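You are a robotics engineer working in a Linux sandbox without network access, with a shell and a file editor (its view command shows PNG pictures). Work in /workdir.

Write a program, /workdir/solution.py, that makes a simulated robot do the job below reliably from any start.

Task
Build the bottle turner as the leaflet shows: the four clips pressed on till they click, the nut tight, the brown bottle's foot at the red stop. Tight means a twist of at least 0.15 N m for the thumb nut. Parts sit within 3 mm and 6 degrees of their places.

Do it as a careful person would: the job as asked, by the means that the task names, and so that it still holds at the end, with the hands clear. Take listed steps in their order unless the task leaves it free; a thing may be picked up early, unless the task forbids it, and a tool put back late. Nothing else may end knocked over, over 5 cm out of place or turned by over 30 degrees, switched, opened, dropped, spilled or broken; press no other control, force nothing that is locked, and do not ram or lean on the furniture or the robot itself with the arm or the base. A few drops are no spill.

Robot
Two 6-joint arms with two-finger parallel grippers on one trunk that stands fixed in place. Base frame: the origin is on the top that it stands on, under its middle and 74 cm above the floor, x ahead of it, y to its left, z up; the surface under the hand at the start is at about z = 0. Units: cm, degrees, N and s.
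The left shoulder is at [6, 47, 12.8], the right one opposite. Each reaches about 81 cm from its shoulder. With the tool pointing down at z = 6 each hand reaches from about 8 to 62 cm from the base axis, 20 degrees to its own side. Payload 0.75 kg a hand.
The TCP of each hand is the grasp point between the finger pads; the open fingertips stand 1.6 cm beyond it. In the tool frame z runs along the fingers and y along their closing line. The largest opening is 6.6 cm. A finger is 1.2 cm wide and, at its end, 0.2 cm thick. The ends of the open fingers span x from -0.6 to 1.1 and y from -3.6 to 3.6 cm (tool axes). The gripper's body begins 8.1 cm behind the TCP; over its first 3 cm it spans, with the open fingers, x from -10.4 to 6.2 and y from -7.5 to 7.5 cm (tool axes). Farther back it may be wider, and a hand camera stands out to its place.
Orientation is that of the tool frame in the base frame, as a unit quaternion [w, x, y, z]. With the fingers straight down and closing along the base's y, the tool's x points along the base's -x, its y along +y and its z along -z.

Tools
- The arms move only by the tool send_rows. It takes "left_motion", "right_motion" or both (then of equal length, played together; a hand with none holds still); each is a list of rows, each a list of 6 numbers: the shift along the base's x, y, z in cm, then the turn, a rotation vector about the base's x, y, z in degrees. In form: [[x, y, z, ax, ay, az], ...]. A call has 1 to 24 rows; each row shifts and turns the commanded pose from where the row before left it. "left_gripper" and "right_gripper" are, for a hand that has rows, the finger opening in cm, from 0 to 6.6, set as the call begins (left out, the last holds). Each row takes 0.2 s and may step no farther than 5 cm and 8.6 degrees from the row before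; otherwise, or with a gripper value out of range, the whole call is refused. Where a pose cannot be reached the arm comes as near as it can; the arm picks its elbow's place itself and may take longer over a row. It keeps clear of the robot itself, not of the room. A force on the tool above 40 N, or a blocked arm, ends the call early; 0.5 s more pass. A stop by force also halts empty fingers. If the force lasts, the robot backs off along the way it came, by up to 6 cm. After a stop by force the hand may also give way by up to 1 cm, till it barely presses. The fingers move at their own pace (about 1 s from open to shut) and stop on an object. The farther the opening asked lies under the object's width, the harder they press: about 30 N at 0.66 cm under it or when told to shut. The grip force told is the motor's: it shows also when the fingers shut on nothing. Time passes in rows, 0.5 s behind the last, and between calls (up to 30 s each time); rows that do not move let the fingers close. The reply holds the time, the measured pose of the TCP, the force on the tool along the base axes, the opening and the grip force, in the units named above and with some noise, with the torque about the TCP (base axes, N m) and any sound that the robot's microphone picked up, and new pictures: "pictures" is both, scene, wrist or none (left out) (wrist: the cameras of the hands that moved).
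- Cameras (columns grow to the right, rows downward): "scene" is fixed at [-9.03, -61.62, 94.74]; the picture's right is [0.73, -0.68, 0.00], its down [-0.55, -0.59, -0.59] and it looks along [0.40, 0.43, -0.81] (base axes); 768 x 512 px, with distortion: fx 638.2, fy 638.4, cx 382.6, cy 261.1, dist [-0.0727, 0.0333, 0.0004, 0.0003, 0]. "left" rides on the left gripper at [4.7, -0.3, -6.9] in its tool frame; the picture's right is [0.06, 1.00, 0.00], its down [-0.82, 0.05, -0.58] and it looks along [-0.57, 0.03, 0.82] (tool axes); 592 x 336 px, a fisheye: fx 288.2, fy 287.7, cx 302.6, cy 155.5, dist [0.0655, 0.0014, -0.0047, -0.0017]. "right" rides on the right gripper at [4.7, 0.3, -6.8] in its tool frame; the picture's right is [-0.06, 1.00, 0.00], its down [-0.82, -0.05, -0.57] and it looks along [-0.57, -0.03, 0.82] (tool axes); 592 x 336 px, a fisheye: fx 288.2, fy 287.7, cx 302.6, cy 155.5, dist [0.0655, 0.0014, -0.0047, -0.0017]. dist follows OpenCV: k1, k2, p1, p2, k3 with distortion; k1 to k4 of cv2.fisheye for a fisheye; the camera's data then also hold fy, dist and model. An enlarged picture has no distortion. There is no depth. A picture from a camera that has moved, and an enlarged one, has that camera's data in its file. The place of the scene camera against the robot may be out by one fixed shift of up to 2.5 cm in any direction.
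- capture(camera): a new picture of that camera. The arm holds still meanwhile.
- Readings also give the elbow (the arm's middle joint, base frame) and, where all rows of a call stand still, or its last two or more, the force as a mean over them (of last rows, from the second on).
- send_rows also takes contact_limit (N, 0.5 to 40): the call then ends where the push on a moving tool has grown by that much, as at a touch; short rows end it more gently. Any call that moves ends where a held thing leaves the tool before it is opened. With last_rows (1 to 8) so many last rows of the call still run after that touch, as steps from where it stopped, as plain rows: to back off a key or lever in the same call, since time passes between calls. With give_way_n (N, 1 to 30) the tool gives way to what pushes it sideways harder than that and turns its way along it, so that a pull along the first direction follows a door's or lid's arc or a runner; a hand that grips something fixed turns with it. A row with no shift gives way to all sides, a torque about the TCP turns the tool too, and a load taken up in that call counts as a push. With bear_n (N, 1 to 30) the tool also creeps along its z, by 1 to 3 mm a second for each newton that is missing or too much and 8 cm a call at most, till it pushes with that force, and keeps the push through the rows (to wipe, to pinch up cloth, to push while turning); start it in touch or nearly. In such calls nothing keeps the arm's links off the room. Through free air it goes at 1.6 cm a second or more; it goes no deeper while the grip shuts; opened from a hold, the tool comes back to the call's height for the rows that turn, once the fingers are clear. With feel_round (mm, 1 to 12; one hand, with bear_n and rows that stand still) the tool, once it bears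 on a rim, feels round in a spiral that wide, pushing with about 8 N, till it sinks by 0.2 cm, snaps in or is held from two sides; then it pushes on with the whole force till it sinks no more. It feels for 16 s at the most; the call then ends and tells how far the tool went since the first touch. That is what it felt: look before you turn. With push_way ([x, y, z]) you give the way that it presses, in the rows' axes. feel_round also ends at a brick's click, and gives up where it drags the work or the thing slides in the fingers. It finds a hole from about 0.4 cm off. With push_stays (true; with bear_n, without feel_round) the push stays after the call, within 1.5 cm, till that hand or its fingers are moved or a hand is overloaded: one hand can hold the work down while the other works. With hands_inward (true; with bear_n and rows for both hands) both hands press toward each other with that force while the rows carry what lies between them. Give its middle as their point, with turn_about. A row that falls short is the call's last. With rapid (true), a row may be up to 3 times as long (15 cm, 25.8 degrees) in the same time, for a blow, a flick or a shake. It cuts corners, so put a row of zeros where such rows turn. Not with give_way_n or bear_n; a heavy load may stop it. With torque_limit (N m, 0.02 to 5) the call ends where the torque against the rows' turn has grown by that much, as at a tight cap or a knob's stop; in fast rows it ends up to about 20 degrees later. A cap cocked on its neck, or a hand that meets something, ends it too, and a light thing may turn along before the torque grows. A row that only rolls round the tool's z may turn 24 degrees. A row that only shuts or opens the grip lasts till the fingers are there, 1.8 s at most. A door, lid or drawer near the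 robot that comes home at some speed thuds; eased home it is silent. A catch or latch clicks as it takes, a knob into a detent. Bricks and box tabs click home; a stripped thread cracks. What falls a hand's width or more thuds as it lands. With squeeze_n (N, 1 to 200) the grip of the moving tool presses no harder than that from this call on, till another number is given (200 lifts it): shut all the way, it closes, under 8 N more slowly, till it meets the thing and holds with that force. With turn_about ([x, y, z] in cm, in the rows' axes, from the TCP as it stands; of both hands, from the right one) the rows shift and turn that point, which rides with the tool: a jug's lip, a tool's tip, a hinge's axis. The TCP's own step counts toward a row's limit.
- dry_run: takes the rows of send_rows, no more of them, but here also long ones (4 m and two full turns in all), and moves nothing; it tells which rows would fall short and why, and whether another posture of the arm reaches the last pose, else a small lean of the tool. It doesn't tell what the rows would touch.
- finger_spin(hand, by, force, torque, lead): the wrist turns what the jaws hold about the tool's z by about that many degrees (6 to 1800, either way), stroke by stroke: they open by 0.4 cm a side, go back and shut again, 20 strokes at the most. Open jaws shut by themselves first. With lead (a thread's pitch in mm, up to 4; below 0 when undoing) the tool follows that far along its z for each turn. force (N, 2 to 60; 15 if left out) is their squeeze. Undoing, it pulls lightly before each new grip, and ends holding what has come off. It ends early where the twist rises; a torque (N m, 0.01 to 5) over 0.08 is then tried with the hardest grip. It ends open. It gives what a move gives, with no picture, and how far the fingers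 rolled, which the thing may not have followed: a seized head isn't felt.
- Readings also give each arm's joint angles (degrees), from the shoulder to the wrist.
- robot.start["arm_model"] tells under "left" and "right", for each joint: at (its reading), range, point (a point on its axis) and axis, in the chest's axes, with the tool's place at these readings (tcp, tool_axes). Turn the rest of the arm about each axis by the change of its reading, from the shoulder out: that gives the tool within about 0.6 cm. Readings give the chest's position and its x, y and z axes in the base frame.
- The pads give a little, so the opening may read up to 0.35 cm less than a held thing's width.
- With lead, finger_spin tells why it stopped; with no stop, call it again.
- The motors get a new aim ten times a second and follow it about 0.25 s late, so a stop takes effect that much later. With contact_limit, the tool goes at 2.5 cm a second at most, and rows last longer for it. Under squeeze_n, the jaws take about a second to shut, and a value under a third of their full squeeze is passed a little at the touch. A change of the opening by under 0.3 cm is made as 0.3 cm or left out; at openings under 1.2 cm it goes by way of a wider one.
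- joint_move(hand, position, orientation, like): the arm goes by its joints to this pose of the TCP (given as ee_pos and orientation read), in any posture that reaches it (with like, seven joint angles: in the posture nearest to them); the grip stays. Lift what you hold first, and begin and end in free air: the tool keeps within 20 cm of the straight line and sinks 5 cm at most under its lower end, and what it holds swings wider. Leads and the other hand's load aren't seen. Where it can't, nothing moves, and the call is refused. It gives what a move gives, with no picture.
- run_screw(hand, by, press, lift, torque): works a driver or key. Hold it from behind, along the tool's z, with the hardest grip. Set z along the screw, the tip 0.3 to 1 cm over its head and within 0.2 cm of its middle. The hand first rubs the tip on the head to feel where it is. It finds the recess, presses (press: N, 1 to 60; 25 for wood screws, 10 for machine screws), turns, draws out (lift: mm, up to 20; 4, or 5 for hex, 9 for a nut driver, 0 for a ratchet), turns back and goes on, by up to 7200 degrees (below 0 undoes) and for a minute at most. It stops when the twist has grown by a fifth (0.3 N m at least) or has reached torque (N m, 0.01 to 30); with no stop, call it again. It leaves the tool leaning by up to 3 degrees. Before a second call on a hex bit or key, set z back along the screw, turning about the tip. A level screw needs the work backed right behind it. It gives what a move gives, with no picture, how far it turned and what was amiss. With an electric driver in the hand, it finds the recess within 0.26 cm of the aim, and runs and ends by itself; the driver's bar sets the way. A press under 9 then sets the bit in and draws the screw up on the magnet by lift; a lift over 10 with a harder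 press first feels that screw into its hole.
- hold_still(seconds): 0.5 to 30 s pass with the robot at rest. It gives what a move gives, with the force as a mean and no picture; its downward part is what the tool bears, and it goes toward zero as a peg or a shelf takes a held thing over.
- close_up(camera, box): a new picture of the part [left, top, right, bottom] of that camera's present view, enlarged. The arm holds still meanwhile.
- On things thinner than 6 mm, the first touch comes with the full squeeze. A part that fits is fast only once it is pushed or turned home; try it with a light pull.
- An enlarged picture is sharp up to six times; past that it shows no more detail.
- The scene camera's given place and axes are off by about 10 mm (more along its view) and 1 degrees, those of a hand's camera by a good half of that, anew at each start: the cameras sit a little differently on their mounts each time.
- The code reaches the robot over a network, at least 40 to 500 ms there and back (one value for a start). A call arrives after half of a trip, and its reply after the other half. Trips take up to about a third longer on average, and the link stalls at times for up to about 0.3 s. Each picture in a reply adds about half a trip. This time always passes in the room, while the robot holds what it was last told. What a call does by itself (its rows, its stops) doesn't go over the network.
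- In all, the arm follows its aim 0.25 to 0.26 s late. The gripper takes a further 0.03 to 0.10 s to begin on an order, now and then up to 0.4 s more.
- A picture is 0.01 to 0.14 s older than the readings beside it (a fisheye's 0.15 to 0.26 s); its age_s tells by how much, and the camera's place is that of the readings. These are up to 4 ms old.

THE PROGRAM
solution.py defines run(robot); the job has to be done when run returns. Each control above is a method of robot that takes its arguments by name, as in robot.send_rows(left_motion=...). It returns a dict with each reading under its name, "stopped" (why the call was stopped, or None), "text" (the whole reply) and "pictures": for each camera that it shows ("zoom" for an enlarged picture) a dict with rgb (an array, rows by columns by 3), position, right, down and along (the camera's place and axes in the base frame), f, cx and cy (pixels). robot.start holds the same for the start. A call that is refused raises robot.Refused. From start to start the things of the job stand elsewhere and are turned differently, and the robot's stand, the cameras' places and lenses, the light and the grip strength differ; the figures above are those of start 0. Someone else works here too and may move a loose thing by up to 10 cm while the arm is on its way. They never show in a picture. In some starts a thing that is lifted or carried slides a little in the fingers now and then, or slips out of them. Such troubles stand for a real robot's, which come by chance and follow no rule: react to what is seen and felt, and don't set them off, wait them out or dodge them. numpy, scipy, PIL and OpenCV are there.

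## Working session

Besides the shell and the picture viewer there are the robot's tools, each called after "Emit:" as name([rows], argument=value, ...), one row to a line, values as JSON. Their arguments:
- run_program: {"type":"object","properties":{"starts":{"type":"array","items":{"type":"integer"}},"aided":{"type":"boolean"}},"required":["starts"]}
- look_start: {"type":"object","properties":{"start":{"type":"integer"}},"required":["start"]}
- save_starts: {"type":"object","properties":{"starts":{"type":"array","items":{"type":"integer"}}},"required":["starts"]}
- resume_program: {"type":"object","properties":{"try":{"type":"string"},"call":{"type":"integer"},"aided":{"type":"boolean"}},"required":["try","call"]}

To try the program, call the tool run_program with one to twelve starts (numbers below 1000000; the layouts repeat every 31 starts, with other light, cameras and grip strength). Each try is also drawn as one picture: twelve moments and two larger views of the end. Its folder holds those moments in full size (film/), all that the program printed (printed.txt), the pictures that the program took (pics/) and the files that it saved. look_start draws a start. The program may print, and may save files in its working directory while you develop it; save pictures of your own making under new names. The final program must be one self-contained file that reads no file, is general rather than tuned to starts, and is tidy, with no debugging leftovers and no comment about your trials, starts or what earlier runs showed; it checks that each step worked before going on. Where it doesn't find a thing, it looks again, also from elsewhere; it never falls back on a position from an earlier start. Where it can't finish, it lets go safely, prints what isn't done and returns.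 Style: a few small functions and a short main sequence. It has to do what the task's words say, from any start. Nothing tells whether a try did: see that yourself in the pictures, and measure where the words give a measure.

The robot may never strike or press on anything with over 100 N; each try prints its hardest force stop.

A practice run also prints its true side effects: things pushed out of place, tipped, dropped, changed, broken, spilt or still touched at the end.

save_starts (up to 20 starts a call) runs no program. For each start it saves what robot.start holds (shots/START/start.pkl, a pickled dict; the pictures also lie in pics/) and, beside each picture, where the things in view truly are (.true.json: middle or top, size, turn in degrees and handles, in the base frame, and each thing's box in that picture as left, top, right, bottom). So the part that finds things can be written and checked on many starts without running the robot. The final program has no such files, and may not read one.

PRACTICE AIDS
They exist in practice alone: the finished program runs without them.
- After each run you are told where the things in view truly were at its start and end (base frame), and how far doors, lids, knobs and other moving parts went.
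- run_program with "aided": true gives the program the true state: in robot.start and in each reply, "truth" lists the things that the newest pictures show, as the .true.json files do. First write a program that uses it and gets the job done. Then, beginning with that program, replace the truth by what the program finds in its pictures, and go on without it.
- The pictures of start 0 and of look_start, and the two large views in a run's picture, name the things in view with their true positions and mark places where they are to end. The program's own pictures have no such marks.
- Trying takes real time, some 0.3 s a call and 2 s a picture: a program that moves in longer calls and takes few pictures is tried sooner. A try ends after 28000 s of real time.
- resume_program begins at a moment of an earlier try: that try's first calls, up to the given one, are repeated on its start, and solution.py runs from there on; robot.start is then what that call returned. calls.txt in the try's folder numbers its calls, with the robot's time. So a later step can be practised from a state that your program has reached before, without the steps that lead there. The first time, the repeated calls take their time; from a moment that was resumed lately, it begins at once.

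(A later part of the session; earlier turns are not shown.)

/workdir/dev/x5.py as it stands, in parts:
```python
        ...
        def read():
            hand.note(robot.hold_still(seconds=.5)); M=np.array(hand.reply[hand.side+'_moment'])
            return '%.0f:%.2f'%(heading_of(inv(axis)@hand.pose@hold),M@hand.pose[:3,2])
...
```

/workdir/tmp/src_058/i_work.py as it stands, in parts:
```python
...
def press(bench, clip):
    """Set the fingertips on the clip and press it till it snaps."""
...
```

```bash
cd /workdir; cat src/h_survey.py src/d_arm.py; cat dev/drive.py; cat devsol.sh; cat dev/ed.py
```

```text
# ---------------------------------------------------------------- the survey


FAINT, CLEAR = 0.42, 0.58  # scores of a fit that may be, and of one that surely is, the thing looked for
# x, y, z, heading and lean of the left hand where it looks for things; the right hand's are their mirror image
OUTLOOKS = [(24, 28, 28, -20, -20), (37, 33, 26, 0, 15), (28, 22, 26, 25, -15), (30, 44, 26, -50, -10), (24, 10, 26, -30, -15),
            (40, 20, 24, 10, 10), (38, 50, 24, 0, 10)]
BASE_OUTLOOKS = [(26, 8, 26, -10, 5), (22, 2, 22, 20, 20), (33, 14, 22, -65, 15), (24, 0, 30, 0, 0), (28, -8, 28, -20, 15),
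                 (26, 18, 30, -40, 0)]


def levelled(pose, kind):
    """The pose that a thing of this kind has when it rests there."""
    def upright(rest):
        link = pose @ inv(rest)
        return frame((*link[:2, 3], 0), (0, 0, heading_of(link))) @ rest
    return min(map(upright, kind.rests), key=lambda each: np.linalg.norm(gap(each, pose) * [1, 1, 1, 0.05, 0.05, 0.05]))


def sight(picture, thing, covers, shift, turn, blur=0.4):
    """Fit a thing near where it is thought to be; blur is the doubt in the camera's pose."""
    cov = (spread(thing.pose, frame(thing.pose[:3, 3]), (shift, shift, 0.05), (0.2, 0.2, turn))
           + spread(thing.pose, picture.pose, 0.4 * blur, blur))
    return fit(picture, thing.kind.shape, thing.pose, cov, covers)


def outlook(hand, x, y, z, heading, lean):
    return pointing((x, hand.sign * y, z), hand.sign * heading, lean)


def calibrate(bench, views):
    """Fit the offsets of all joints, and the base's place, to views of the base."""
    def misses(x):
        base, found = frame((x[0], x[1], 0), (0, 0, x[2])), [x[3:] / np.tile([1, 0.6, 0.5, 2.5, 1, 1.7], 2)]
        for hand, joints, tool in views:
            offsets = x[3:9] if hand.sign > 0 else x[9:]
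            found.append(gap(hand.forward(joints + offsets)[2], base @ tool) / np.repeat([0.12, 0.25], 3))
        return np.concatenate(found)

    start = np.r_[gap(np.eye(4), bench.base.pose)[[0, 1, 5]], np.zeros(12)]
    x = least_squares(misses, start, loss="soft_l1", f_scale=2).x
    print("calib", x.round(2), np.abs(misses(x)[12:]).reshape(-1, 6).max(1).round(1))
    bench.base.pose = frame((x[0], x[1], 0), (0, 0, x[2]))
    bench.hands[0].offsets, bench.hands[1].offsets = x[3:9], x[9:]


def park(bench, hand):
    bench.swing(hand, outlook(hand, 32, 39, 25, -15, 0))


def make_way(bench, hand):
    """Park the other hand, unless it already stands high on its own side."""
    for other in bench.hands:
        if other is not hand and (other.sign * other.pose[1, 3] < 27 or other.pose[2, 3] < 22):
            park(bench, other)


def base_sightings(bench, hand, blur):
    """Look for the base from one outlook after another; gives each picture that shows it, and its pose there."""
    for view in BASE_OUTLOOKS:
        shift = (0, 0, 0) if bench.base.pose is None else bench.base.pose[:3, 3] - [33, 0, 0]
        bench.swing(hand, moved(outlook(hand, *view), shift))
        picture = hand.look()
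        found = max(candidates(picture, BASE, picture.fingers, blur, 3, bench.fitted()),
                    key=lambda each: each.share * (each.seen > 300), default=None)
        print("base?", hand.side, found and (round(found.share, 2), round(found.seen), gap(np.eye(4), found.pose)))
        if found and found.share > 0.7 and found.seen > 300:
            yield picture, found.pose


def survey_base(bench):
    """Find the base and the leaflet behind it, and calibrate both arms on the base."""
    views, leaflets = [], []
    for hand in bench.hands:
        bench.swing(hand, outlook(hand, *OUTLOOKS[0]))
    for hand in bench.hands:
        hand.look()
        for picture, base in islice(base_sightings(bench, hand, 2.5), 3):
            views.append((hand, hand.joints, inv(base) @ hand.pose))
            guess = frame((51.5, base[1, 3], 0))
            leaflet = fit(picture, LEAFLET.shape, guess, spread(guess, guess, (2.5, 4, 0.5), (1, 2, 5)), picture.fingers)
            leaflets.append((leaflet.score * leaflet.whole, inv(base) @ leaflet.pose))
            if bench.base.pose is None:
                bench.base.pose, bench.easel.pose = levelled(base, BASE), guess
        park(bench, hand)
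    if len({view[0] for view in views}) < 2:
        raise Setback("the base isn't found")
    calibrate(bench, views)
    bench.easel.pose = levelled(bench.base.pose @ max(leaflets, key=lambda each: each[0])[1], EASEL)
    print("leaflet", [round(each[0], 2) for each in leaflets], gap(np.eye(4), bench.easel.pose))


def scan(bench, picture, kind):
    """Enter the loose things of this kind that the picture shows."""
    things = bench.loose(kind)
    covers = picture.fingers + [each for each in bench.shapes(*things) if not kind.support or each[0] is not kind.support.shape]
    for found in candidates(picture, kind, covers, 0.5, len(things) + 2, fallen=any(thing.fallen for thing in things)):
        score = found.score * min(1, 0.35 + found.whole) - 0.03 * (not is_upright(found.pose))
        points = apply(found.pose, kind.shape.points[::7])
        twins = [thing for thing in things
                 if thing.pose is not None and kind.shape.distance(apply(inv(thing.pose), points)).min() < 0]
        thing = min(twins or things, key=lambda each: each.score)
        if score > max(thing.score, FAINT):
            thing.pose, thing.score = levelled(found.pose, kind), score
    for thing in things:
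        if kind.support and thing.pose is not None and is_ready(thing):
            thing.home = thing.pose


def table_edge(picture, start):
    """How far to the left of this y the picture shows the grey table top, and so no wall."""
    for y in np.arange(start, 80, 0.5):
        line = np.linspace([20, y, 0], [60, y, 0], 40)
        line = line[picture.shows(line, picture.fingers)]
        if len(line) < 6 or np.median(sample(picture.likeness("grey"), picture.project(line))) < 0.5:
            return y
    return 80


def overlook(hand, point, distance):
    """A tool pose from which the hand's camera sees the table round this point."""
    heading = np.degrees(np.arctan2(*(point - hand.shoulder)[1::-1]))
    poses = {lean: pointing((*point[:2], 0), heading, lean) @ at(-distance) for lean in range(-20, 61, 10)}
    return poses[min(poses, key=lambda lean: hand.strain(hand.solve(poses[lean])) + ((lean + 10) / 40) ** 2)]


def search(bench, kinds):
    """Look where lost things last were, then from one outlook after another, till all are clearly seen."""
    views = []
    for thing in bench.loose(*kinds):
        if thing.pose is None and thing.last_place is not None:
            hand = min(bench.hands, key=lambda each: np.linalg.norm(each.shoulder - thing.last_place))
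            views += [(hand, overlook(hand, thing.last_place, distance)) for distance in (20, 28)]
    views += [(hand, outlook(hand, *view)) for view in OUTLOOKS for hand in bench.hands]
    for hand, pose in views:
        if bench.risk(hand, hand.solve(pose)) >= 20:
            continue
        make_way(bench, hand)
        bench.swing(hand, pose, width=OPEN)
        picture = hand.look()
        bench.left_wall = max(bench.left_wall, table_edge(picture, bench.left_wall - 2) - 1.5)
        for kind in kinds:
            if any(thing.score < 0.75 for thing in bench.loose(kind)):
                scan(bench, picture, kind)
        print("scan", hand.side, bench.left_wall, [round(thing.score * 100) for thing in bench.loose(*kinds)])
        if all(thing.score > CLEAR for thing in bench.loose(*kinds)):
            return


def find_base(bench):
    """Look for the base anew, with a hand that is free, and note if it has moved."""
    hand = min(bench.hands, key=lambda each: 100 * bool(each.load) + abs(each.pose[1, 3]))
    make_way(bench, hand)
    for _, base in islice(base_sightings(bench, hand, 0.5), 1):
        if np.linalg.norm(gap(bench.base.pose, base) * [1, 1, 0, 0, 0, 0.25]) > 0.6:
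            bench.shift_base(levelled(base, BASE))
    park(bench, hand)


# ---------------------------------------------------------------- the arms


GIVE = np.array([0.8, 0.24, 0.23, 1.4, 1.5, 3])  # how many degrees each joint gives under 1 N m
PAD = np.array([0.28, 0, 1.1])  # the point near the fingertips that grips


class Setback(Exception):
    """Something went wrong that a new look and a new try may mend."""


def pointing(place, heading=0, lean=0):
    """A tool pose that points down, then leans its wrist back from the heading, toward its camera."""
    return frame(place) @ about_z(heading) @ about_y(180 - lean)


def drag(joints):
    """By how many degrees each joint sags under its command, and by how many friction holds it back."""
    _, upper, elbow, twist, bend, _ = np.radians(joints)
    fore = upper + elbow
    weight = 0.92 * np.sin(upper) + 0.6 * np.sin(fore)
    sag = [0, 1.3 * weight, 0.37 * np.sin(fore), -0.5 * np.sin(twist) * np.sin(bend) * np.sin(fore),
           0.6 * (np.cos(twist) * np.cos(bend) * np.sin(fore) + np.sin(bend) * np.cos(fore)), 0]
    return np.array(sag), np.array([0.18, 0.5 + 0.55 * abs(weight), 0.45, 0.2, 0.2, 0.2])


class Arm:
    """One arm's kinematics, and moves that allow for the friction and sag of its joints."""

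    def __init__(self, robot, side):
        self.robot, self.side = robot, side
        model = robot.start["arm_model"][side]
        chain = np.array([model["point"][k] for k in (1, 3, 5)] + [model["tcp"]])
        self.shoulder = chain[0] + robot.start["chest position"]
        self.links = np.linalg.norm(np.diff(chain, axis=0), axis=1)
        self.heard = ""
        self.note(robot.start)
        self.limits = np.delete(model["range"], 2, 0).T
        self.limits[:, 1:3] += self.joints[1:3] - np.array(model["at"])[[1, 3]]
        self.command, self.command_known = moved(self.reading, (0, 0, 1)), False
        self.lag = np.zeros((6, 2))  # what drag() misses: a part that is steady and one that goes with the direction
        self.doubt = np.tile(np.diag([0.15, 0.1]) ** 2, (6, 1, 1))

    def forward(self, joints):
        """The poses of the elbow, the wrist and the tool."""
        waist, shoulder, elbow, twist, bend, roll = joints
        upper, fore, hand = (frame((0, 0, length)) for length in self.links)
        at_elbow = frame(self.shoulder) @ about_z(waist) @ about_y(shoulder) @ upper @ about_y(elbow)
        return at_elbow, at_elbow @ fore, at_elbow @ fore @ about_z(twist) @ about_y(bend) @ about_z(roll) @ hand

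    def inverse(self, pose, straightest=0):
        """Joint angles for a tool pose; beyond its reach the elbow is left at its straightest."""
        upper, fore, hand = self.links
        wrist = pose[:3, 3] - hand * pose[:3, 2] - self.shoulder
        elbow = np.arccos(np.clip((wrist @ wrist - upper ** 2 - fore ** 2) / (2 * upper * fore),
                                  -1, np.cos(np.radians(straightest))))
        shoulder = (np.arctan2(np.hypot(*wrist[:2]), wrist[2])
                    - np.arctan2(fore * np.sin(elbow), upper + fore * np.cos(elbow)))
        waist, shoulder, elbow = np.degrees([np.arctan2(wrist[1], wrist[0]), shoulder, elbow])
        rest = (about_z(waist) @ about_y(shoulder + elbow)).T @ pose
        return np.r_[waist, shoulder, elbow, np.degrees([np.arctan2(rest[1, 2], rest[0, 2]),
                                                         np.arccos(np.clip(rest[2, 2], -1, 1)),
                                                         np.arctan2(rest[2, 1], -rest[2, 0])])]

    def note(self, reply):
        self.reply = reply
        self.reading = frame(reply[self.side + "_ee_pos"])
        self.reading[:3, :3] = Rotation.from_quat(np.roll(reply[self.side + "_orientation"], -1)).as_matrix()
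        self.joints = self.inverse(self.reading)
        self.width = reply[self.side + "_gripper_width"]
        self.listen(reply)

    def listen(self, reply):
        self.heard += " ".join(line for line in reply["text"].splitlines() if "heard" in line)

    def slack(self):
        """The command that holds the arm where it is."""
        return self.forward(self.joints - drag(self.joints)[0])[2]

    def yielding(self, joints, push):
        """How far the joints give when the fingertips bear down with this force."""
        heights = [apply(self.forward(joints + step)[2], PAD)[2] for step in np.eye(7, 6) * 0.01]
        return GIVE * push * np.degrees(heights[6] - np.array(heights[:6]))

    def send(self, rows, width=None, **options):
        if width is not None:
            options[self.side + "_gripper"] = float(width)
        for first in range(0, len(rows), 24):
            motion = np.round(rows[first:first + 24], 3).tolist()
            self.note(self.robot.send_rows(**{self.side + "_motion": motion}, **options))
            for row in motion:
                self.command = moved(self.command, row[:3], row[3:])
            if self.reply["stopped"]:
                self.command, self.command_known = self.slack(), False
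                return

    def pin_command(self):
        """In free air, make the commanded pose a known one again."""
        pose = self.slack()
        orientation = np.roll(Rotation.from_matrix(pose[:3, :3]).as_quat(), 1)
        with suppress(self.robot.Refused):
            self.note(self.robot.joint_move(hand=self.side, position=pose[:3, 3].tolist(), orientation=orientation.tolist(),
                                            like=self.reply[self.side + "_joint angles"]))
            self.command, self.command_known = pose, True

    def follow(self, path, free=True, push=0, **options):
        """Go through joint angles, each commanded ahead by the lag expected for its direction; end with a short push down."""
        aims, rows, command, last, way = [], [], self.command, self.joints, np.zeros(6)
        travel = abs(path[-1] - self.joints).max()
        self.lag[:, 0] *= 0.6 if travel > 20 else 1
        for joints in path:
            way, last = np.where(abs(joints - last) > 0.04, np.sign(joints - last), way), joints
            sag, friction = drag(joints)
            aims.append(joints - sag + self.lag[:, 0] + way * (friction + self.lag[:, 1]))
        if push:
            aims[-1:] = aims[-1] + np.outer([1, 1, 1, 1, 0.5], self.yielding(last, push))
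        for aim in aims:
            step = gap(command, self.forward(aim)[2])
            count = int(max(np.linalg.norm(step[:3]) / 4.9, np.linalg.norm(step[3:]) / 8.5)) + 1
            rows += [step / count] * count
            command = moved(command, step[:3], step[3:])
        self.send(rows, **options)
        self.doubt += np.diag([0.08 + 0.003 * min(travel, 30), 0.01]) ** 2
        if free and self.command_known and not self.reply["stopped"]:
            self.learn(way, (last - self.joints).clip(-1, 1))

    def learn(self, way, short):
        for k in np.flatnonzero(way):
            mix = np.array([1, way[k]])
            gain = self.doubt[k] @ mix / (mix @ self.doubt[k] @ mix + 0.1 ** 2)
            self.lag[k] = (self.lag[k] + gain * short[k]).clip(-0.8, 0.8)
            self.doubt[k] -= np.outer(gain, mix @ self.doubt[k])
from aid import *
import traceback,time
NOM={'stop peg':[(-11,-2,5.4)],'bearing block':[(x,y,3.7) for x,y in BLOCK_HOLES],'roller':[(-5,.6,5.4),(-5,-4.6,5.4)],'bearing clip':[(x,y,6.05) for x,y in BLOCK_HOLES],
 'hopper post':[(7.8,5.5,7.9)],'catch pan':[(10,-2,2.7)],'small brown bottle':[(-.05,-2,8.65)],'hopper arm':[(7.8,1.65,13.4)],'sand hopper':[(7.8,-2,14.6)]}
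def judge(T):
    b=[t for t in T if t['name']=='turner base'][0]; B=frame([*b['centre'][:2],0],[0,0,b['yaw']]); out=[]
    for t in T:
        if t['name'] in NOM:
            c=apply(inv(B),t['centre']); d=min((c-n for n in NOM[t['name']]),key=np.linalg.norm); yaw=(t['yaw']-b['yaw']+45)%90-45
            out.append('%s %s%s t%s%s'%(t['name'].split()[-1][:4],','.join('%.0f'%(x*10) for x in d),'' if t['name'] in('stop peg','sand hopper') else ' y%.0f'%yaw,t.get('tilt'),' !!' if np.linalg.norm(d)>.3 else ''))
    print('JUDGE(mm)',len(out),'; '.join(out))
def drop(robot,bench,plan,mode,rng):
    h=plan.hand; th=h.load
    if mode=='lie':
        spots=sorted(bench.free_spots(th,at(th.kind.rests[0][2,3])),key=lambda s:30*(s[0,3]<20)+np.linalg.norm(s[:2,3]-th.pose[:2,3])+rng.uniform(0,12))
        for k in range(400):
            a=rng.uniform(0,2*np.pi); s=spots[min(k//12,len(spots)-1)]
            P=moved(frame(s[:3,3])@about_z(rng.uniform(-180,180))@at(0),(0,0,0),rng.uniform(35,60)*np.array([np.cos(a),np.sin(a),0])*(.3 if th.kind in(PAN,ARM,BOTTLE,ROLLER) else 1))
            P[2,3]+=2.5-apply(P,th.kind.shape.points)[:,2].min()
            if bench.effort(h,P@inv(h.hold),6.6,1,th)<2.5: break
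        bench.swing(h,moved(P,(0,0,3))@inv(h.hold)); h.glide(P@inv(h.hold))
    print('== DROP',mode,th.kind.name,tw(h.pose@h.hold),robot.n)
    robot.send_rows(**{h.side+'_motion':[[0]*6]*3,h.side+'_gripper':6.6}); robot.send_rows(**{h.side+'_motion':[[0,0,2,0,0,0]]*5}); h.command=moved(h.command,(0,0,10))
    T=robot.capture(camera='scene').get('truth') or []; p=(h.pose@h.hold)[:2,3]
    for t in sorted([t for t in T if KINDS.get(t['name']) is th.kind],key=lambda t:np.linalg.norm(t['centre'][:2]-p))[:1]: print('== FELL',t['name'],t['centre'],t['yaw'],t['tilt'])
    h.grip(0)
def go(robot,state=None,stop=99,drops={},off=0,watch=0):
    start=int(os.getcwd().split('start')[-1]); todo=dict(drops.get(start,{})); take0=core.take; rng=np.random.default_rng(start)
    if isinstance(state,dict): state=state[start]
    def peek(hand):
        T={t['name']:t for t in hand.robot.capture(camera=hand.side)['truth']+hand.robot.capture(camera='scene')['truth']}
        if all(k in T for k in('turner base','hopper arm','hopper post')):
            b,a,p=(T[k] for k in('turner base','hopper arm','hopper post')); B=frame([*b['centre'][:2],0],[0,0,b['yaw']])
            return 'arm %+d post %+d t%d'%((a['yaw']-b['yaw']+45)%90-45,(p['yaw']-b['yaw']+45)%90-45,a['tilt'])
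    stroke0=core.stroke; nst=[0]
    def stroke(hand,axis,hold,end,**o):
        nst[0]+=1
        if watch and nst[0]>watch:
            out=[peek(hand)]; h0=heading_of(inv(axis)@hand.pose@hold)
            for e in np.linspace(h0,end,5)[1:]:
                stroke0(hand,axis,hold,e,**o); tips=apply(inv(axis)@hand.pose,finger_shape(round(hand.width,1)).points)
                out.append('%s z%.2f'%(peek(hand),tips[:,2].min()))
                if hand.reply['stopped']: break
            print('## to',end,' | '.join(map(str,out)))
        else: stroke0(hand,axis,hold,end,**o)
    core.stroke=stroke
    line0=core.line_up; offs=[off]
    def line_up(hand,goal,base): line0(hand,goal@frame((offs.pop() if offs else 0,0,0)),base)
    core.line_up=line_up
    def take(bench,plan,*a):
        take0(bench,plan,*a)
        if count[0]-1 in todo: drop(robot,bench,plan,todo.pop(count[0]-1),rng)
    core.take=take
    robot=setup(robot); done=[]; count=[0]; orig=core.persist; t0=time.time()
    if state:
        bench,done=restore(robot,'/workdir/runs/'+state); robot.n=int(state.split('_')[-1][:-4])
        for h in bench.hands: h.note(robot.start if 'right_ee_pos' in robot.start else robot.hold_still(seconds=.5))
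        core.Bench=lambda robot: bench
    def persist(bench,step,*args):
        k=count[0]; count[0]+=1
        if k<len(done): return None if done[k] is None else bench.things[done[k]]
        if k>=stop: raise core.GiveUp('dev stop')
        save(bench,robot,'%d %s'%(k,step.__name__),list(done))
        r=orig(bench,step,*args); done.append(bench.things.index(r) if isinstance(r,Thing) else None); return r
    core.persist=persist; fits=open('fits.pkl','wb'); fit0=core.fit; names={id(k.shape):n for n,k in ALL.items()}
    def fit(picture,shape,*a):
        r=fit0(picture,shape,*a)
        if id(shape) in names: pickle.dump((robot.n,names[id(shape)],picture.pose,r.pose,r.score,picture.cast),fits); fits.flush()
        return r
    core.fit=fit
    try: core.run(robot)
    except Exception: traceback.print_exc(file=sys.stdout)
    T=robot.capture(camera='scene').get('truth')
    if T: judge(T)
    print('real %.0f s'%(time.time()-t0))
#!/bin/bash
# devsol.sh [args of go] : solution.py := dev wrapper
cd /workdir; python3 build.py
printf "import sys; sys.path.insert(0,'/workdir/dev')\nfrom drive import go\ndef run(robot): go(robot%s)\n" "${1:+,$1}" > solution.py
def _p(f): return '/workdir/src/'+f+('' if f.endswith('.py') else '.py')
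def rd(f): return open(_p(f)).read()
def wr(f,s): open(_p(f),'w').write(s)
def sub(f,a,b):
    s=rd(f); assert s.count(a)==1,(f,a[:60],s.count(a)); wr(f,s.replace(a,b))
def fn(f,name,new):
    """replace a top-level function or a method by new text"""
    import re
    s=rd(f); m=re.search(r'^( *)(def|class) %s\b'%name,s,re.M); assert m,name; ind=m.group(1)
    e=re.search(r'\n+(?=^ {0,%d}\S)'%len(ind),s[m.end():],re.M); end=m.end()+e.start() if e else len(s.rstrip('\n'))
    wr(f,s[:m.start()]+new.strip('\n')+s[end:] if new else s[:m.start()]+s[end:].lstrip('\n'))
```

```bash
cd /workdir/dev; cat c10.py; echo ----; cat c7.py; echo ---; cat s.sh b.sh; echo; timeout 300 python3 c10.py 2>&1 | head -60
```

```text
from tools import *
import glob,re,collections
st=collections.defaultdict(list)
for f in sorted(glob.glob('../runs/05[458]*/out.txt'))+sorted(glob.glob('../runs/04[69]*/out.txt')):
    t=open(f).read()
    for m in re.finditer(r'== insert (.*?) effort.*?(?=\n== (?:take|set|insert|press|tighten)|\Z)',t,re.S):
        b=m.group(0); i=re.findall(r'^in \[(.*?)\]',b,re.M); fi=re.findall(r'^final .*?\[(.*?)\]',b,re.M)
        if i and fi: st[m.group(1)].append((np.array(i[-1].split(),float),np.array(fi[0].split(),float),"didn't stay" in b,f.split('/')[2]))
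for k,v in st.items():
    a=np.array([r[0] for r in v]); b=np.array([r[1] for r in v])
    print(k,len(v),'in',a.mean(0)[:3],a.std(0)[:3],abs(a).max(0)[:3],'final',b.mean(0)[:3],b.std(0)[:3],abs(b).max(0)[:3],sum(r[2] for r in v))
for r in sorted(st['thumb nut'],key=lambda r:-np.hypot(*r[0][:2]))[:10]: print(r[0][:3],r[1][:3],r[2:])
log=load('../runs/058_start161')
for e in log[58:66]: print(e[0],e[1],e[3].get('left_ee_pos'),e[3].get('left_joint angles'),e[3].get('left_ft_force'),e[3].get('stopped'))
----
import glob,re,collections
st=collections.defaultdict(list)
for f in sorted(glob.glob('../runs/05[458]*/out.txt'))+sorted(glob.glob('../runs/04[69]*/out.txt')):
    t=open(f).read()
    for m in re.finditer(r'== insert (.*?) effort.*?(?=\n== (?:take|set|insert|press|tighten)|\Z)',t,re.S):
        st[m.group(1)].append((len(re.findall(r'^in \[',m.group(0),re.M)),f.split('/')[2]))
for k,v in st.items(): print(k,sorted(collections.Counter(n for n,_ in v).items()),[r for n,r in v if n>3])
---
#!/bin/bash
# s.sh RUN [pattern] : short form of a run's log
grep -E "${2:-^==|^in |^final|Setback|LOST|JUDGE|Not done|Trace|Error|real}" /workdir/runs/$1/out.txt | grep -v SAVED | sed -E 's/ +/ /g; s/\[ /[/g; s/\b0\././g' | cut -c1-${3:-400}
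#!/bin/bash
# b.sh NNN : summary of a batch
for d in /workdir/runs/$1_start*; do echo "--- ${d##*/} $(grep -c '^== take' $d/out.txt) takes, $(grep -h 'square up' $d/out.txt | cut -c12-18)"; /workdir/dev/s.sh ${d##*/} "^== (DROP|set)|Setback|LOST|JUDGE|Not done|Trace|Error" 600 | grep -v "slipped out" | sed -E 's/(bloc|roll|bott|peg|pan|post|clip) [-0-9][^;!]*(; |$)//g; s/stopped in row.*//'| uniq -c | sed -E 's/^ +1 //' | cut -c1-200; done

bearing block 240 in [0.   0.03 0.02] [0.03 0.05 0.07] [0.12 0.27 0.49] final [-0.01  0.03  0.08] [0.03 0.05 0.04] [0.07 0.18 0.22] 0
stop peg 60 in [ 0.08 -0.02 -0.08] [0.09 0.04 0.04] [0.27 0.11 0.19] final [-0.1   0.06 -0.15] [0.06 0.04 0.05] [0.24 0.13 0.28] 0
roller 120 in [ 0.07  0.05 -0.02] [0.07 0.04 0.02] [0.2  0.12 0.12] final [ 0.05  0.04 -0.03] [0.04 0.03 0.03] [0.15 0.08 0.12] 0
clip 240 in [-0.02  0.    0.09] [0.08 0.03 0.08] [0.25 0.17 0.3 ] final [ 0.01 -0.01 -0.09] [0.08 0.02 0.11] [0.31 0.12 0.4 ] 0
catch pan 60 in [ 0.05 -0.03 -0.06] [0.04 0.05 0.02] [0.09 0.09 0.09] final [-0.03  0.02 -0.05] [0.04 0.04 0.01] [0.07 0.07 0.07] 0
hopper post 60 in [-0.01 -0.01  0.02] [0.04 0.03 0.07] [0.21 0.08 0.23] final [-0.01 -0.02  0.03] [0.03 0.03 0.05] [0.08 0.13 0.15] 0
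bottle 60 in [0.1  0.   0.43] [0.1  0.11 0.23] [0.34 0.22 0.76] final [0.02 0.08 0.06] [0.13 0.1  0.08] [0.38 0.37 0.25] 0
hopper arm 60 in [ 0.    0.   -0.08] [0.06 0.07 0.07] [0.21 0.2  0.22] final [-0.02 -0.19  0.04] [0.05 0.07 0.06] [0.17 0.43 0.15] 0
thumb nut 61 in [ 0.05 -0.01 -0.05] [0.06 0.04 0.04] [0.28 0.18 0.13] final [-0.01  0.01 -0.04] [0.08 0.09 0.11] [0.44 0.34 0.32] 1
hopper 61 in [-0.04  0.01 -0.03] [0.07 0.06 0.09] [0.23 0.26 0.24] final [ 0.06 -0.01 -0.02] [0.07 0.05 0.16] [0.21 0.17 0.54] 1
[0.28 0.15 0.06] [-0.44  0.01 -0.15] (True, '058_start167')
[-0.21  0.18  0.02] [-0.04  0.01 -0.06] (False, '055_start153')
[ 0.13 -0.04 -0.02] [ 0.1  -0.02 -0.13] (False, '046_start115')
[ 0.13 -0.02 -0.04] [-0.04 -0.   -0.01] (False, '054_start142')
[ 0.12 -0.05 -0.01] [ 0.06  0.02 -0.04] (False, '058_start164')
[ 0.11 -0.02 -0.12] [-0.02  0.07 -0.15] (False, '058_start156')
[ 0.1  -0.03 -0.09] [-0.01  0.05 -0.06] (False, '046_start121')
[ 0.1  -0.03 -0.09] [ 0.05  0.04 -0.01] (False, '049_start132')
[ 0.1  -0.02 -0.04] [-0.04 -0.1  -0.03] (False, '055_start154')
[ 0.09 -0.03 -0.12] [-0.    0.04 -0.05] (False, '054_start145')
58 close_up None None None None
59 joint_move [30.27, 44.72, 26.29] [12.1, -16.6, 0.0, 101.6, -8.5, 102.9, -40.2] [2.1, -0.2, 1.3] None
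60 send_rows [24.43, 10.21, 25.77] [60.6, 21.1, 0.0, 56.5, 6.6, 115.6, 31.8] [-5.9, 12.1, -6.5] None
61 close_up None None None None
62 joint_move [24.34, 10.12, 25.8] [60.7, 21.4, 0.0, 56.0, 6.5, 115.9, 31.9] [-1.9, 2.0, -2.8] None
63 send_rows [18.12, 21.69, 11.17] [63.6, -19.4, 0.0, 134.2, 1.5, 50.1, -8.0] [4.2, -7.0, 0.2] None
64 send_rows [17.51, 23.2, 9.13] [63.7, -21.1, 0.0, 140.3, 0.9, 45.0, -11.4] [0.7, 3.7, -2.6] stopped in row 6 (left hand): the arm was blocked (upper arm on something outside); the commanded pose is now the measured one
65 send_rows [17.28, 23.17, 10.96] [63.7, -21.1, 0.0, 135.8, 1.5, 52.7, -11.3] [1.8, -6.8, 2.0] stopped in row 6 (left hand): the arm was blocked (upper arm on something outside); the commanded pose is now the measured one
```

```bash
cd /workdir/dev; cat c11.py; ls; ls ../runs | tail -30
```

```text
from tools import *
import glob
log=load('../runs/058_start161')
for e in log[62:72]:
    if 'left_elbow' in e[3]: print(e[0],e[1],e[3].get('left_elbow'),e[3].get('left_joint angles'),e[3]['clock'],e[3]['stopped'])
print(log[0][3]['chest position'],log[0][3]['arm_model']['left']['point'][1])
for d in sorted(glob.glob('../runs/05[458]_start*'))+sorted(glob.glob('../runs/04[69]_start*')):
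    log=load(d); m=max((e[3]['left_elbow'][1],e[0]) for e in log if 'left_elbow' in e[3]); mx=min((e[3][s+'_elbow'][0],s,e[0]) for e in log if 'left_elbow' in e[3] for s in('left','right'))
    w=[l.split()[2] for l in open(d+'/out.txt') if l.startswith('scan')][-1]
    print(d[8:],int(d.split('start')[1])%31,w,m,mx,[ (e[0],e[3]['stopped'][16:70]) for e in log if e[3].get('stopped') and 'blocked' in e[3]['stopped']])
__pycache__
aid.py
arm.py
b.sh
bp.py
c1.py
c10.py
c11.py
c2.py
c3.py
c4.py
c5.py
c6.py
c7.py
c8.py
c9.py
col.py
core.py
d1.py
d2.py
d3.py
d4.py
d5.py
d6.py
drive.py
e1.py
e20.py
e21.py
e22.py
e23.py
e24.py
e25.py
e26.py
e27.py
e28.py
ed.py
f1.py
g.py
g1.py
h1.py
j1.py
j2.py
jumps.py
k1.py
k2.py
k3.py
k4.py
k5.py
k6.py
kin.py
l1.py
m_base.py
m_bottle.py
m_finger.py
m_finger2.py
m_nut.py
m_parts.py
m_parts2.py
n1.py
n2.py
n3.py
n4.py
n5.py
n6.py
n7.py
n8.py
o1.py
o2.py
o3.py
ov.py
p1.py
p2.py
p3.py
p4.py
p5.py
p6.py
pics.py
pm.py
q1.py
r1.py
r2.py
r3.py
r4.py
r5.py
r6.py
r7.py
rec.py
refit.py
replay.py
s.sh
shapes.py
show.py
slides.py
t1.py
tools.py
tr.py
vis.py
w1.py
w2.py
w3.py
x1.py
x2.py
x3.py
x4.py
x5.py
y1.py
055_start172
055_start176
056_start168
057_start168
058_start156
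058_start157
058_start158
058_start159
058_start160
058_start161
058_start162
058_start163
058_start164
058_start165
058_start166
058_start167
059_start200
059_start201
059_start202
059_start203
059_start204
059_start205
059_start206
059_start207
059_start208
059_start209
059_start210
059_start211
060_start205
061_start205
```

```bash
cd /workdir/dev; cat > c12.py <<'E'
import glob,re,collections
st=collections.defaultdict(list)
for f in sorted(glob.glob('../runs/05[458]*/out.txt'))+sorted(glob.glob('../runs/04[69]*/out.txt')):
    n=int(f.split('start')[1].split('/')[0]); seq=[(l.split()[1][0],round(float(l.split()[2]),1)) for l in open(f) if l.startswith('scan ')]
    out=[]; last=None
    for s,w in seq:
        if w!=last: out.append('%s%.1f'%(s,w))
        last=w
    st[n%31].append('%d:%s/%d'%(n,' '.join(out),len(seq)))
for k in sorted(st): print(k,' | '.join(st[k]))
E
python3 c12.py; grep -n "grey" ../src/*.py | head
```

```text
../src/b_vision.py:28:    "grey": lambda a, b, v: ramp(a - b, 0.2, 0.1),
../src/e_find.py:7:    """The camera's tint on the grey table: the commonest tint that is near grey."""
../src/h_survey.py:113:    """How far to the left of this y the picture shows the grey table top, and so no wall."""
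../src/h_survey.py:117:        if len(line) < 6 or np.median(sample(picture.likeness("grey"), picture.project(line))) < 0.5:Traceback (most recent call last):
  File "/workdir/dev/c12.py", line 4, in <module>
    n=int(f.split('start')[1].split('/')[0]); seq=[(l.split()[1][0],round(float(l.split()[2]),1)) for l in open(f) if l.startswith('scan ')]
                                                                          ~~~~~^^^^^^^^^^^^^^
ValueError: could not convert string to float: 'left'
```

```bash
cd /workdir/dev; grep -h "^scan" ../runs/058_start161/out.txt | head -5; grep -h "^scan" ../runs/046_start115/out.txt | head -3; sed -i "s/if l.startswith('scan ')\]/if re.match(r'scan \\\\w+ [0-9.]+ ',l)]/" c12.py; python3 c12.py
```

```text
scan left 57.0 [0, 0, 0, 42, 0, 0, 43, 87, 42, 76, 77, 74, 76, 79, 76, 88, 45]
scan right 57.0 [0, 68, 76, 42, 97, 79, 88, 87, 42, 76, 77, 74, 76, 79, 76, 88, 49]
scan left 57.0 [0, 68, 76, 42, 97, 79, 88, 90, 84, 76, 77, 74, 76, 79, 76, 88, 49]
scan right 57.0 [80, 91, 76, 42, 97, 79, 88, 90, 84, 76, 77, 74, 76, 79, 76, 88, 49]
scan left 57.0 [80, 91, 76, 42, 97, 79, 88, 90, 84, 76, 79, 74, 80, 83, 76, 88, 49]
scan 0 left 69.50999999999999 [0, 0, 0, 0, 0, 0, 75, 0, 0, 79, 77, 78, 78, 72, 76, 80, 87]
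scan 1 right 69.50999999999999 [75, 69, 71, 58, 95, 61, 75, 0, 0, 79, 77, 78, 78, 72, 76, 80, 87]
scan 2 left 76.50999999999999 [75, 69, 71, 58, 95, 61, 75, 90, 89, 79, 77, 78, 78, 72, 76, 80, 87]
0 155:l56.5/5 | 124:l56.5/5
1 156:l67.0 l68.0/4 | 125:l67.0 l68.0/5
2 157:l67.0/5 | 126:l67.0/5
3 158:l66.5/5 | 127:l67.5/4
4 159:l66.5 l67.5/5 | 128:l66.5 l67.5/5
5 160:l57.0/12 | 129:l56.5/8
6 161:l57.0 r61.0/9 | 130:l56.5/5
7 162:l57.0/7 | 131:l57.0/6
8 163:l67.0 l67.5/4 | 132:l66.5 l67.5/5
9 164:l67.0/4 | 133:l66.5/6
10 165:l67.0/5 | 134:l67.0/4
11 166:l57.0/5 | 135:l56.5/6
12 136:l66.5 l67.0/6 | 167:l66.0 l66.5/7
13 137:l65.0 l66.5/4 | 168:l66.5/8
14 138:l67.0/4
15 139:l57.0/10
16 140:l67.5/5
17 141:l67.0/5 | 172:l67.0 l67.5/9
18 142:l66.5 l67.0/7
19 143:l67.0/4 | 112:/0
20 144:l66.5 l67.0/5 | 113:/0
21 145:l57.0/7 | 176:l56.5 l57.0/8 | 114:/0
22 146:l68.0 l77.0/6 | 115:/0
23 147:l67.0 l67.5/4 | 116:/0
24 148:l56.5 l57.0 r58.5/10 | 117:/0
25 149:l67.0 l67.5/5 | 180:l67.0 l67.5/4 | 118:/0
26 150:l67.0/6 | 119:/0
27 151:l67.0 l67.5/4 | 120:/0
28 152:l67.0/4 | 121:/0
29 153:l67.0/6 | 122:/0
30 154:l67.0/6 | 123:/0
```

```bash
cd /workdir/dev; cat > c13.py <<'E'
import glob,re,numpy as np
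R=[]
for f in sorted(glob.glob('../runs/05[458]*/out.txt'))+sorted(glob.glob('../runs/04[69]*/out.txt')):
    t=open(f).read()
    for m in re.finditer(r'== press.*?(?=\n== (?:take|set|insert|press|tighten)|\Z)',t,re.S):
        h=re.findall(r'^host (\S+) (\S+) (\S+) (\S+) \[(.*?)\]',m.group(0),re.M)
        if len(h)>=2: R.append([[float(x[1]),float(x[3])]+[float(v) for v in x[4].split()] for x in h[:2]])
R=np.array(R); np.set_printoptions(precision=2,suppress=True,linewidth=150); print(R.shape)
for k in (0,1): print(R[:,k].mean(0),R[:,k].std(0),R[:,k].min(0),R[:,k].max(0),sep='\n'); print()
print(np.sort(abs(R[:,0,2]))[-12:],np.sort(abs(R[:,1,2]))[-12:],(R[:,1,2]-R[:,0,2]).std())
E
python3 c13.py
```

```text
(240, 2, 8)
[ 0.64  0.03  0.01  0.01 -0.02 -0.01 -0.    0.1 ]
[0.06 0.   0.06 0.03 0.05 0.4  1.69 0.62]
[ 0.46  0.02 -0.24 -0.09 -0.13 -1.08 -3.15 -1.96]
[0.75 0.04 0.25 0.13 0.31 1.79 3.57 1.72]

[ 0.62  0.03  0.02  0.01 -0.03  0.07  0.37  0.14]
[0.04 0.   0.07 0.03 0.04 0.34 1.95 0.6 ]
[ 0.48  0.02 -0.27 -0.06 -0.15 -1.04 -4.93 -1.77]
[0.71 0.03 0.3  0.11 0.1  1.2  4.   2.06]

[0.1  0.11 0.11 0.11 0.11 0.11 0.11 0.13 0.13 0.13 0.24 0.25] [0.11 0.11 0.11 0.11 0.11 0.12 0.13 0.13 0.14 0.14 0.27 0.3 ] 0.0270430469601502
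```

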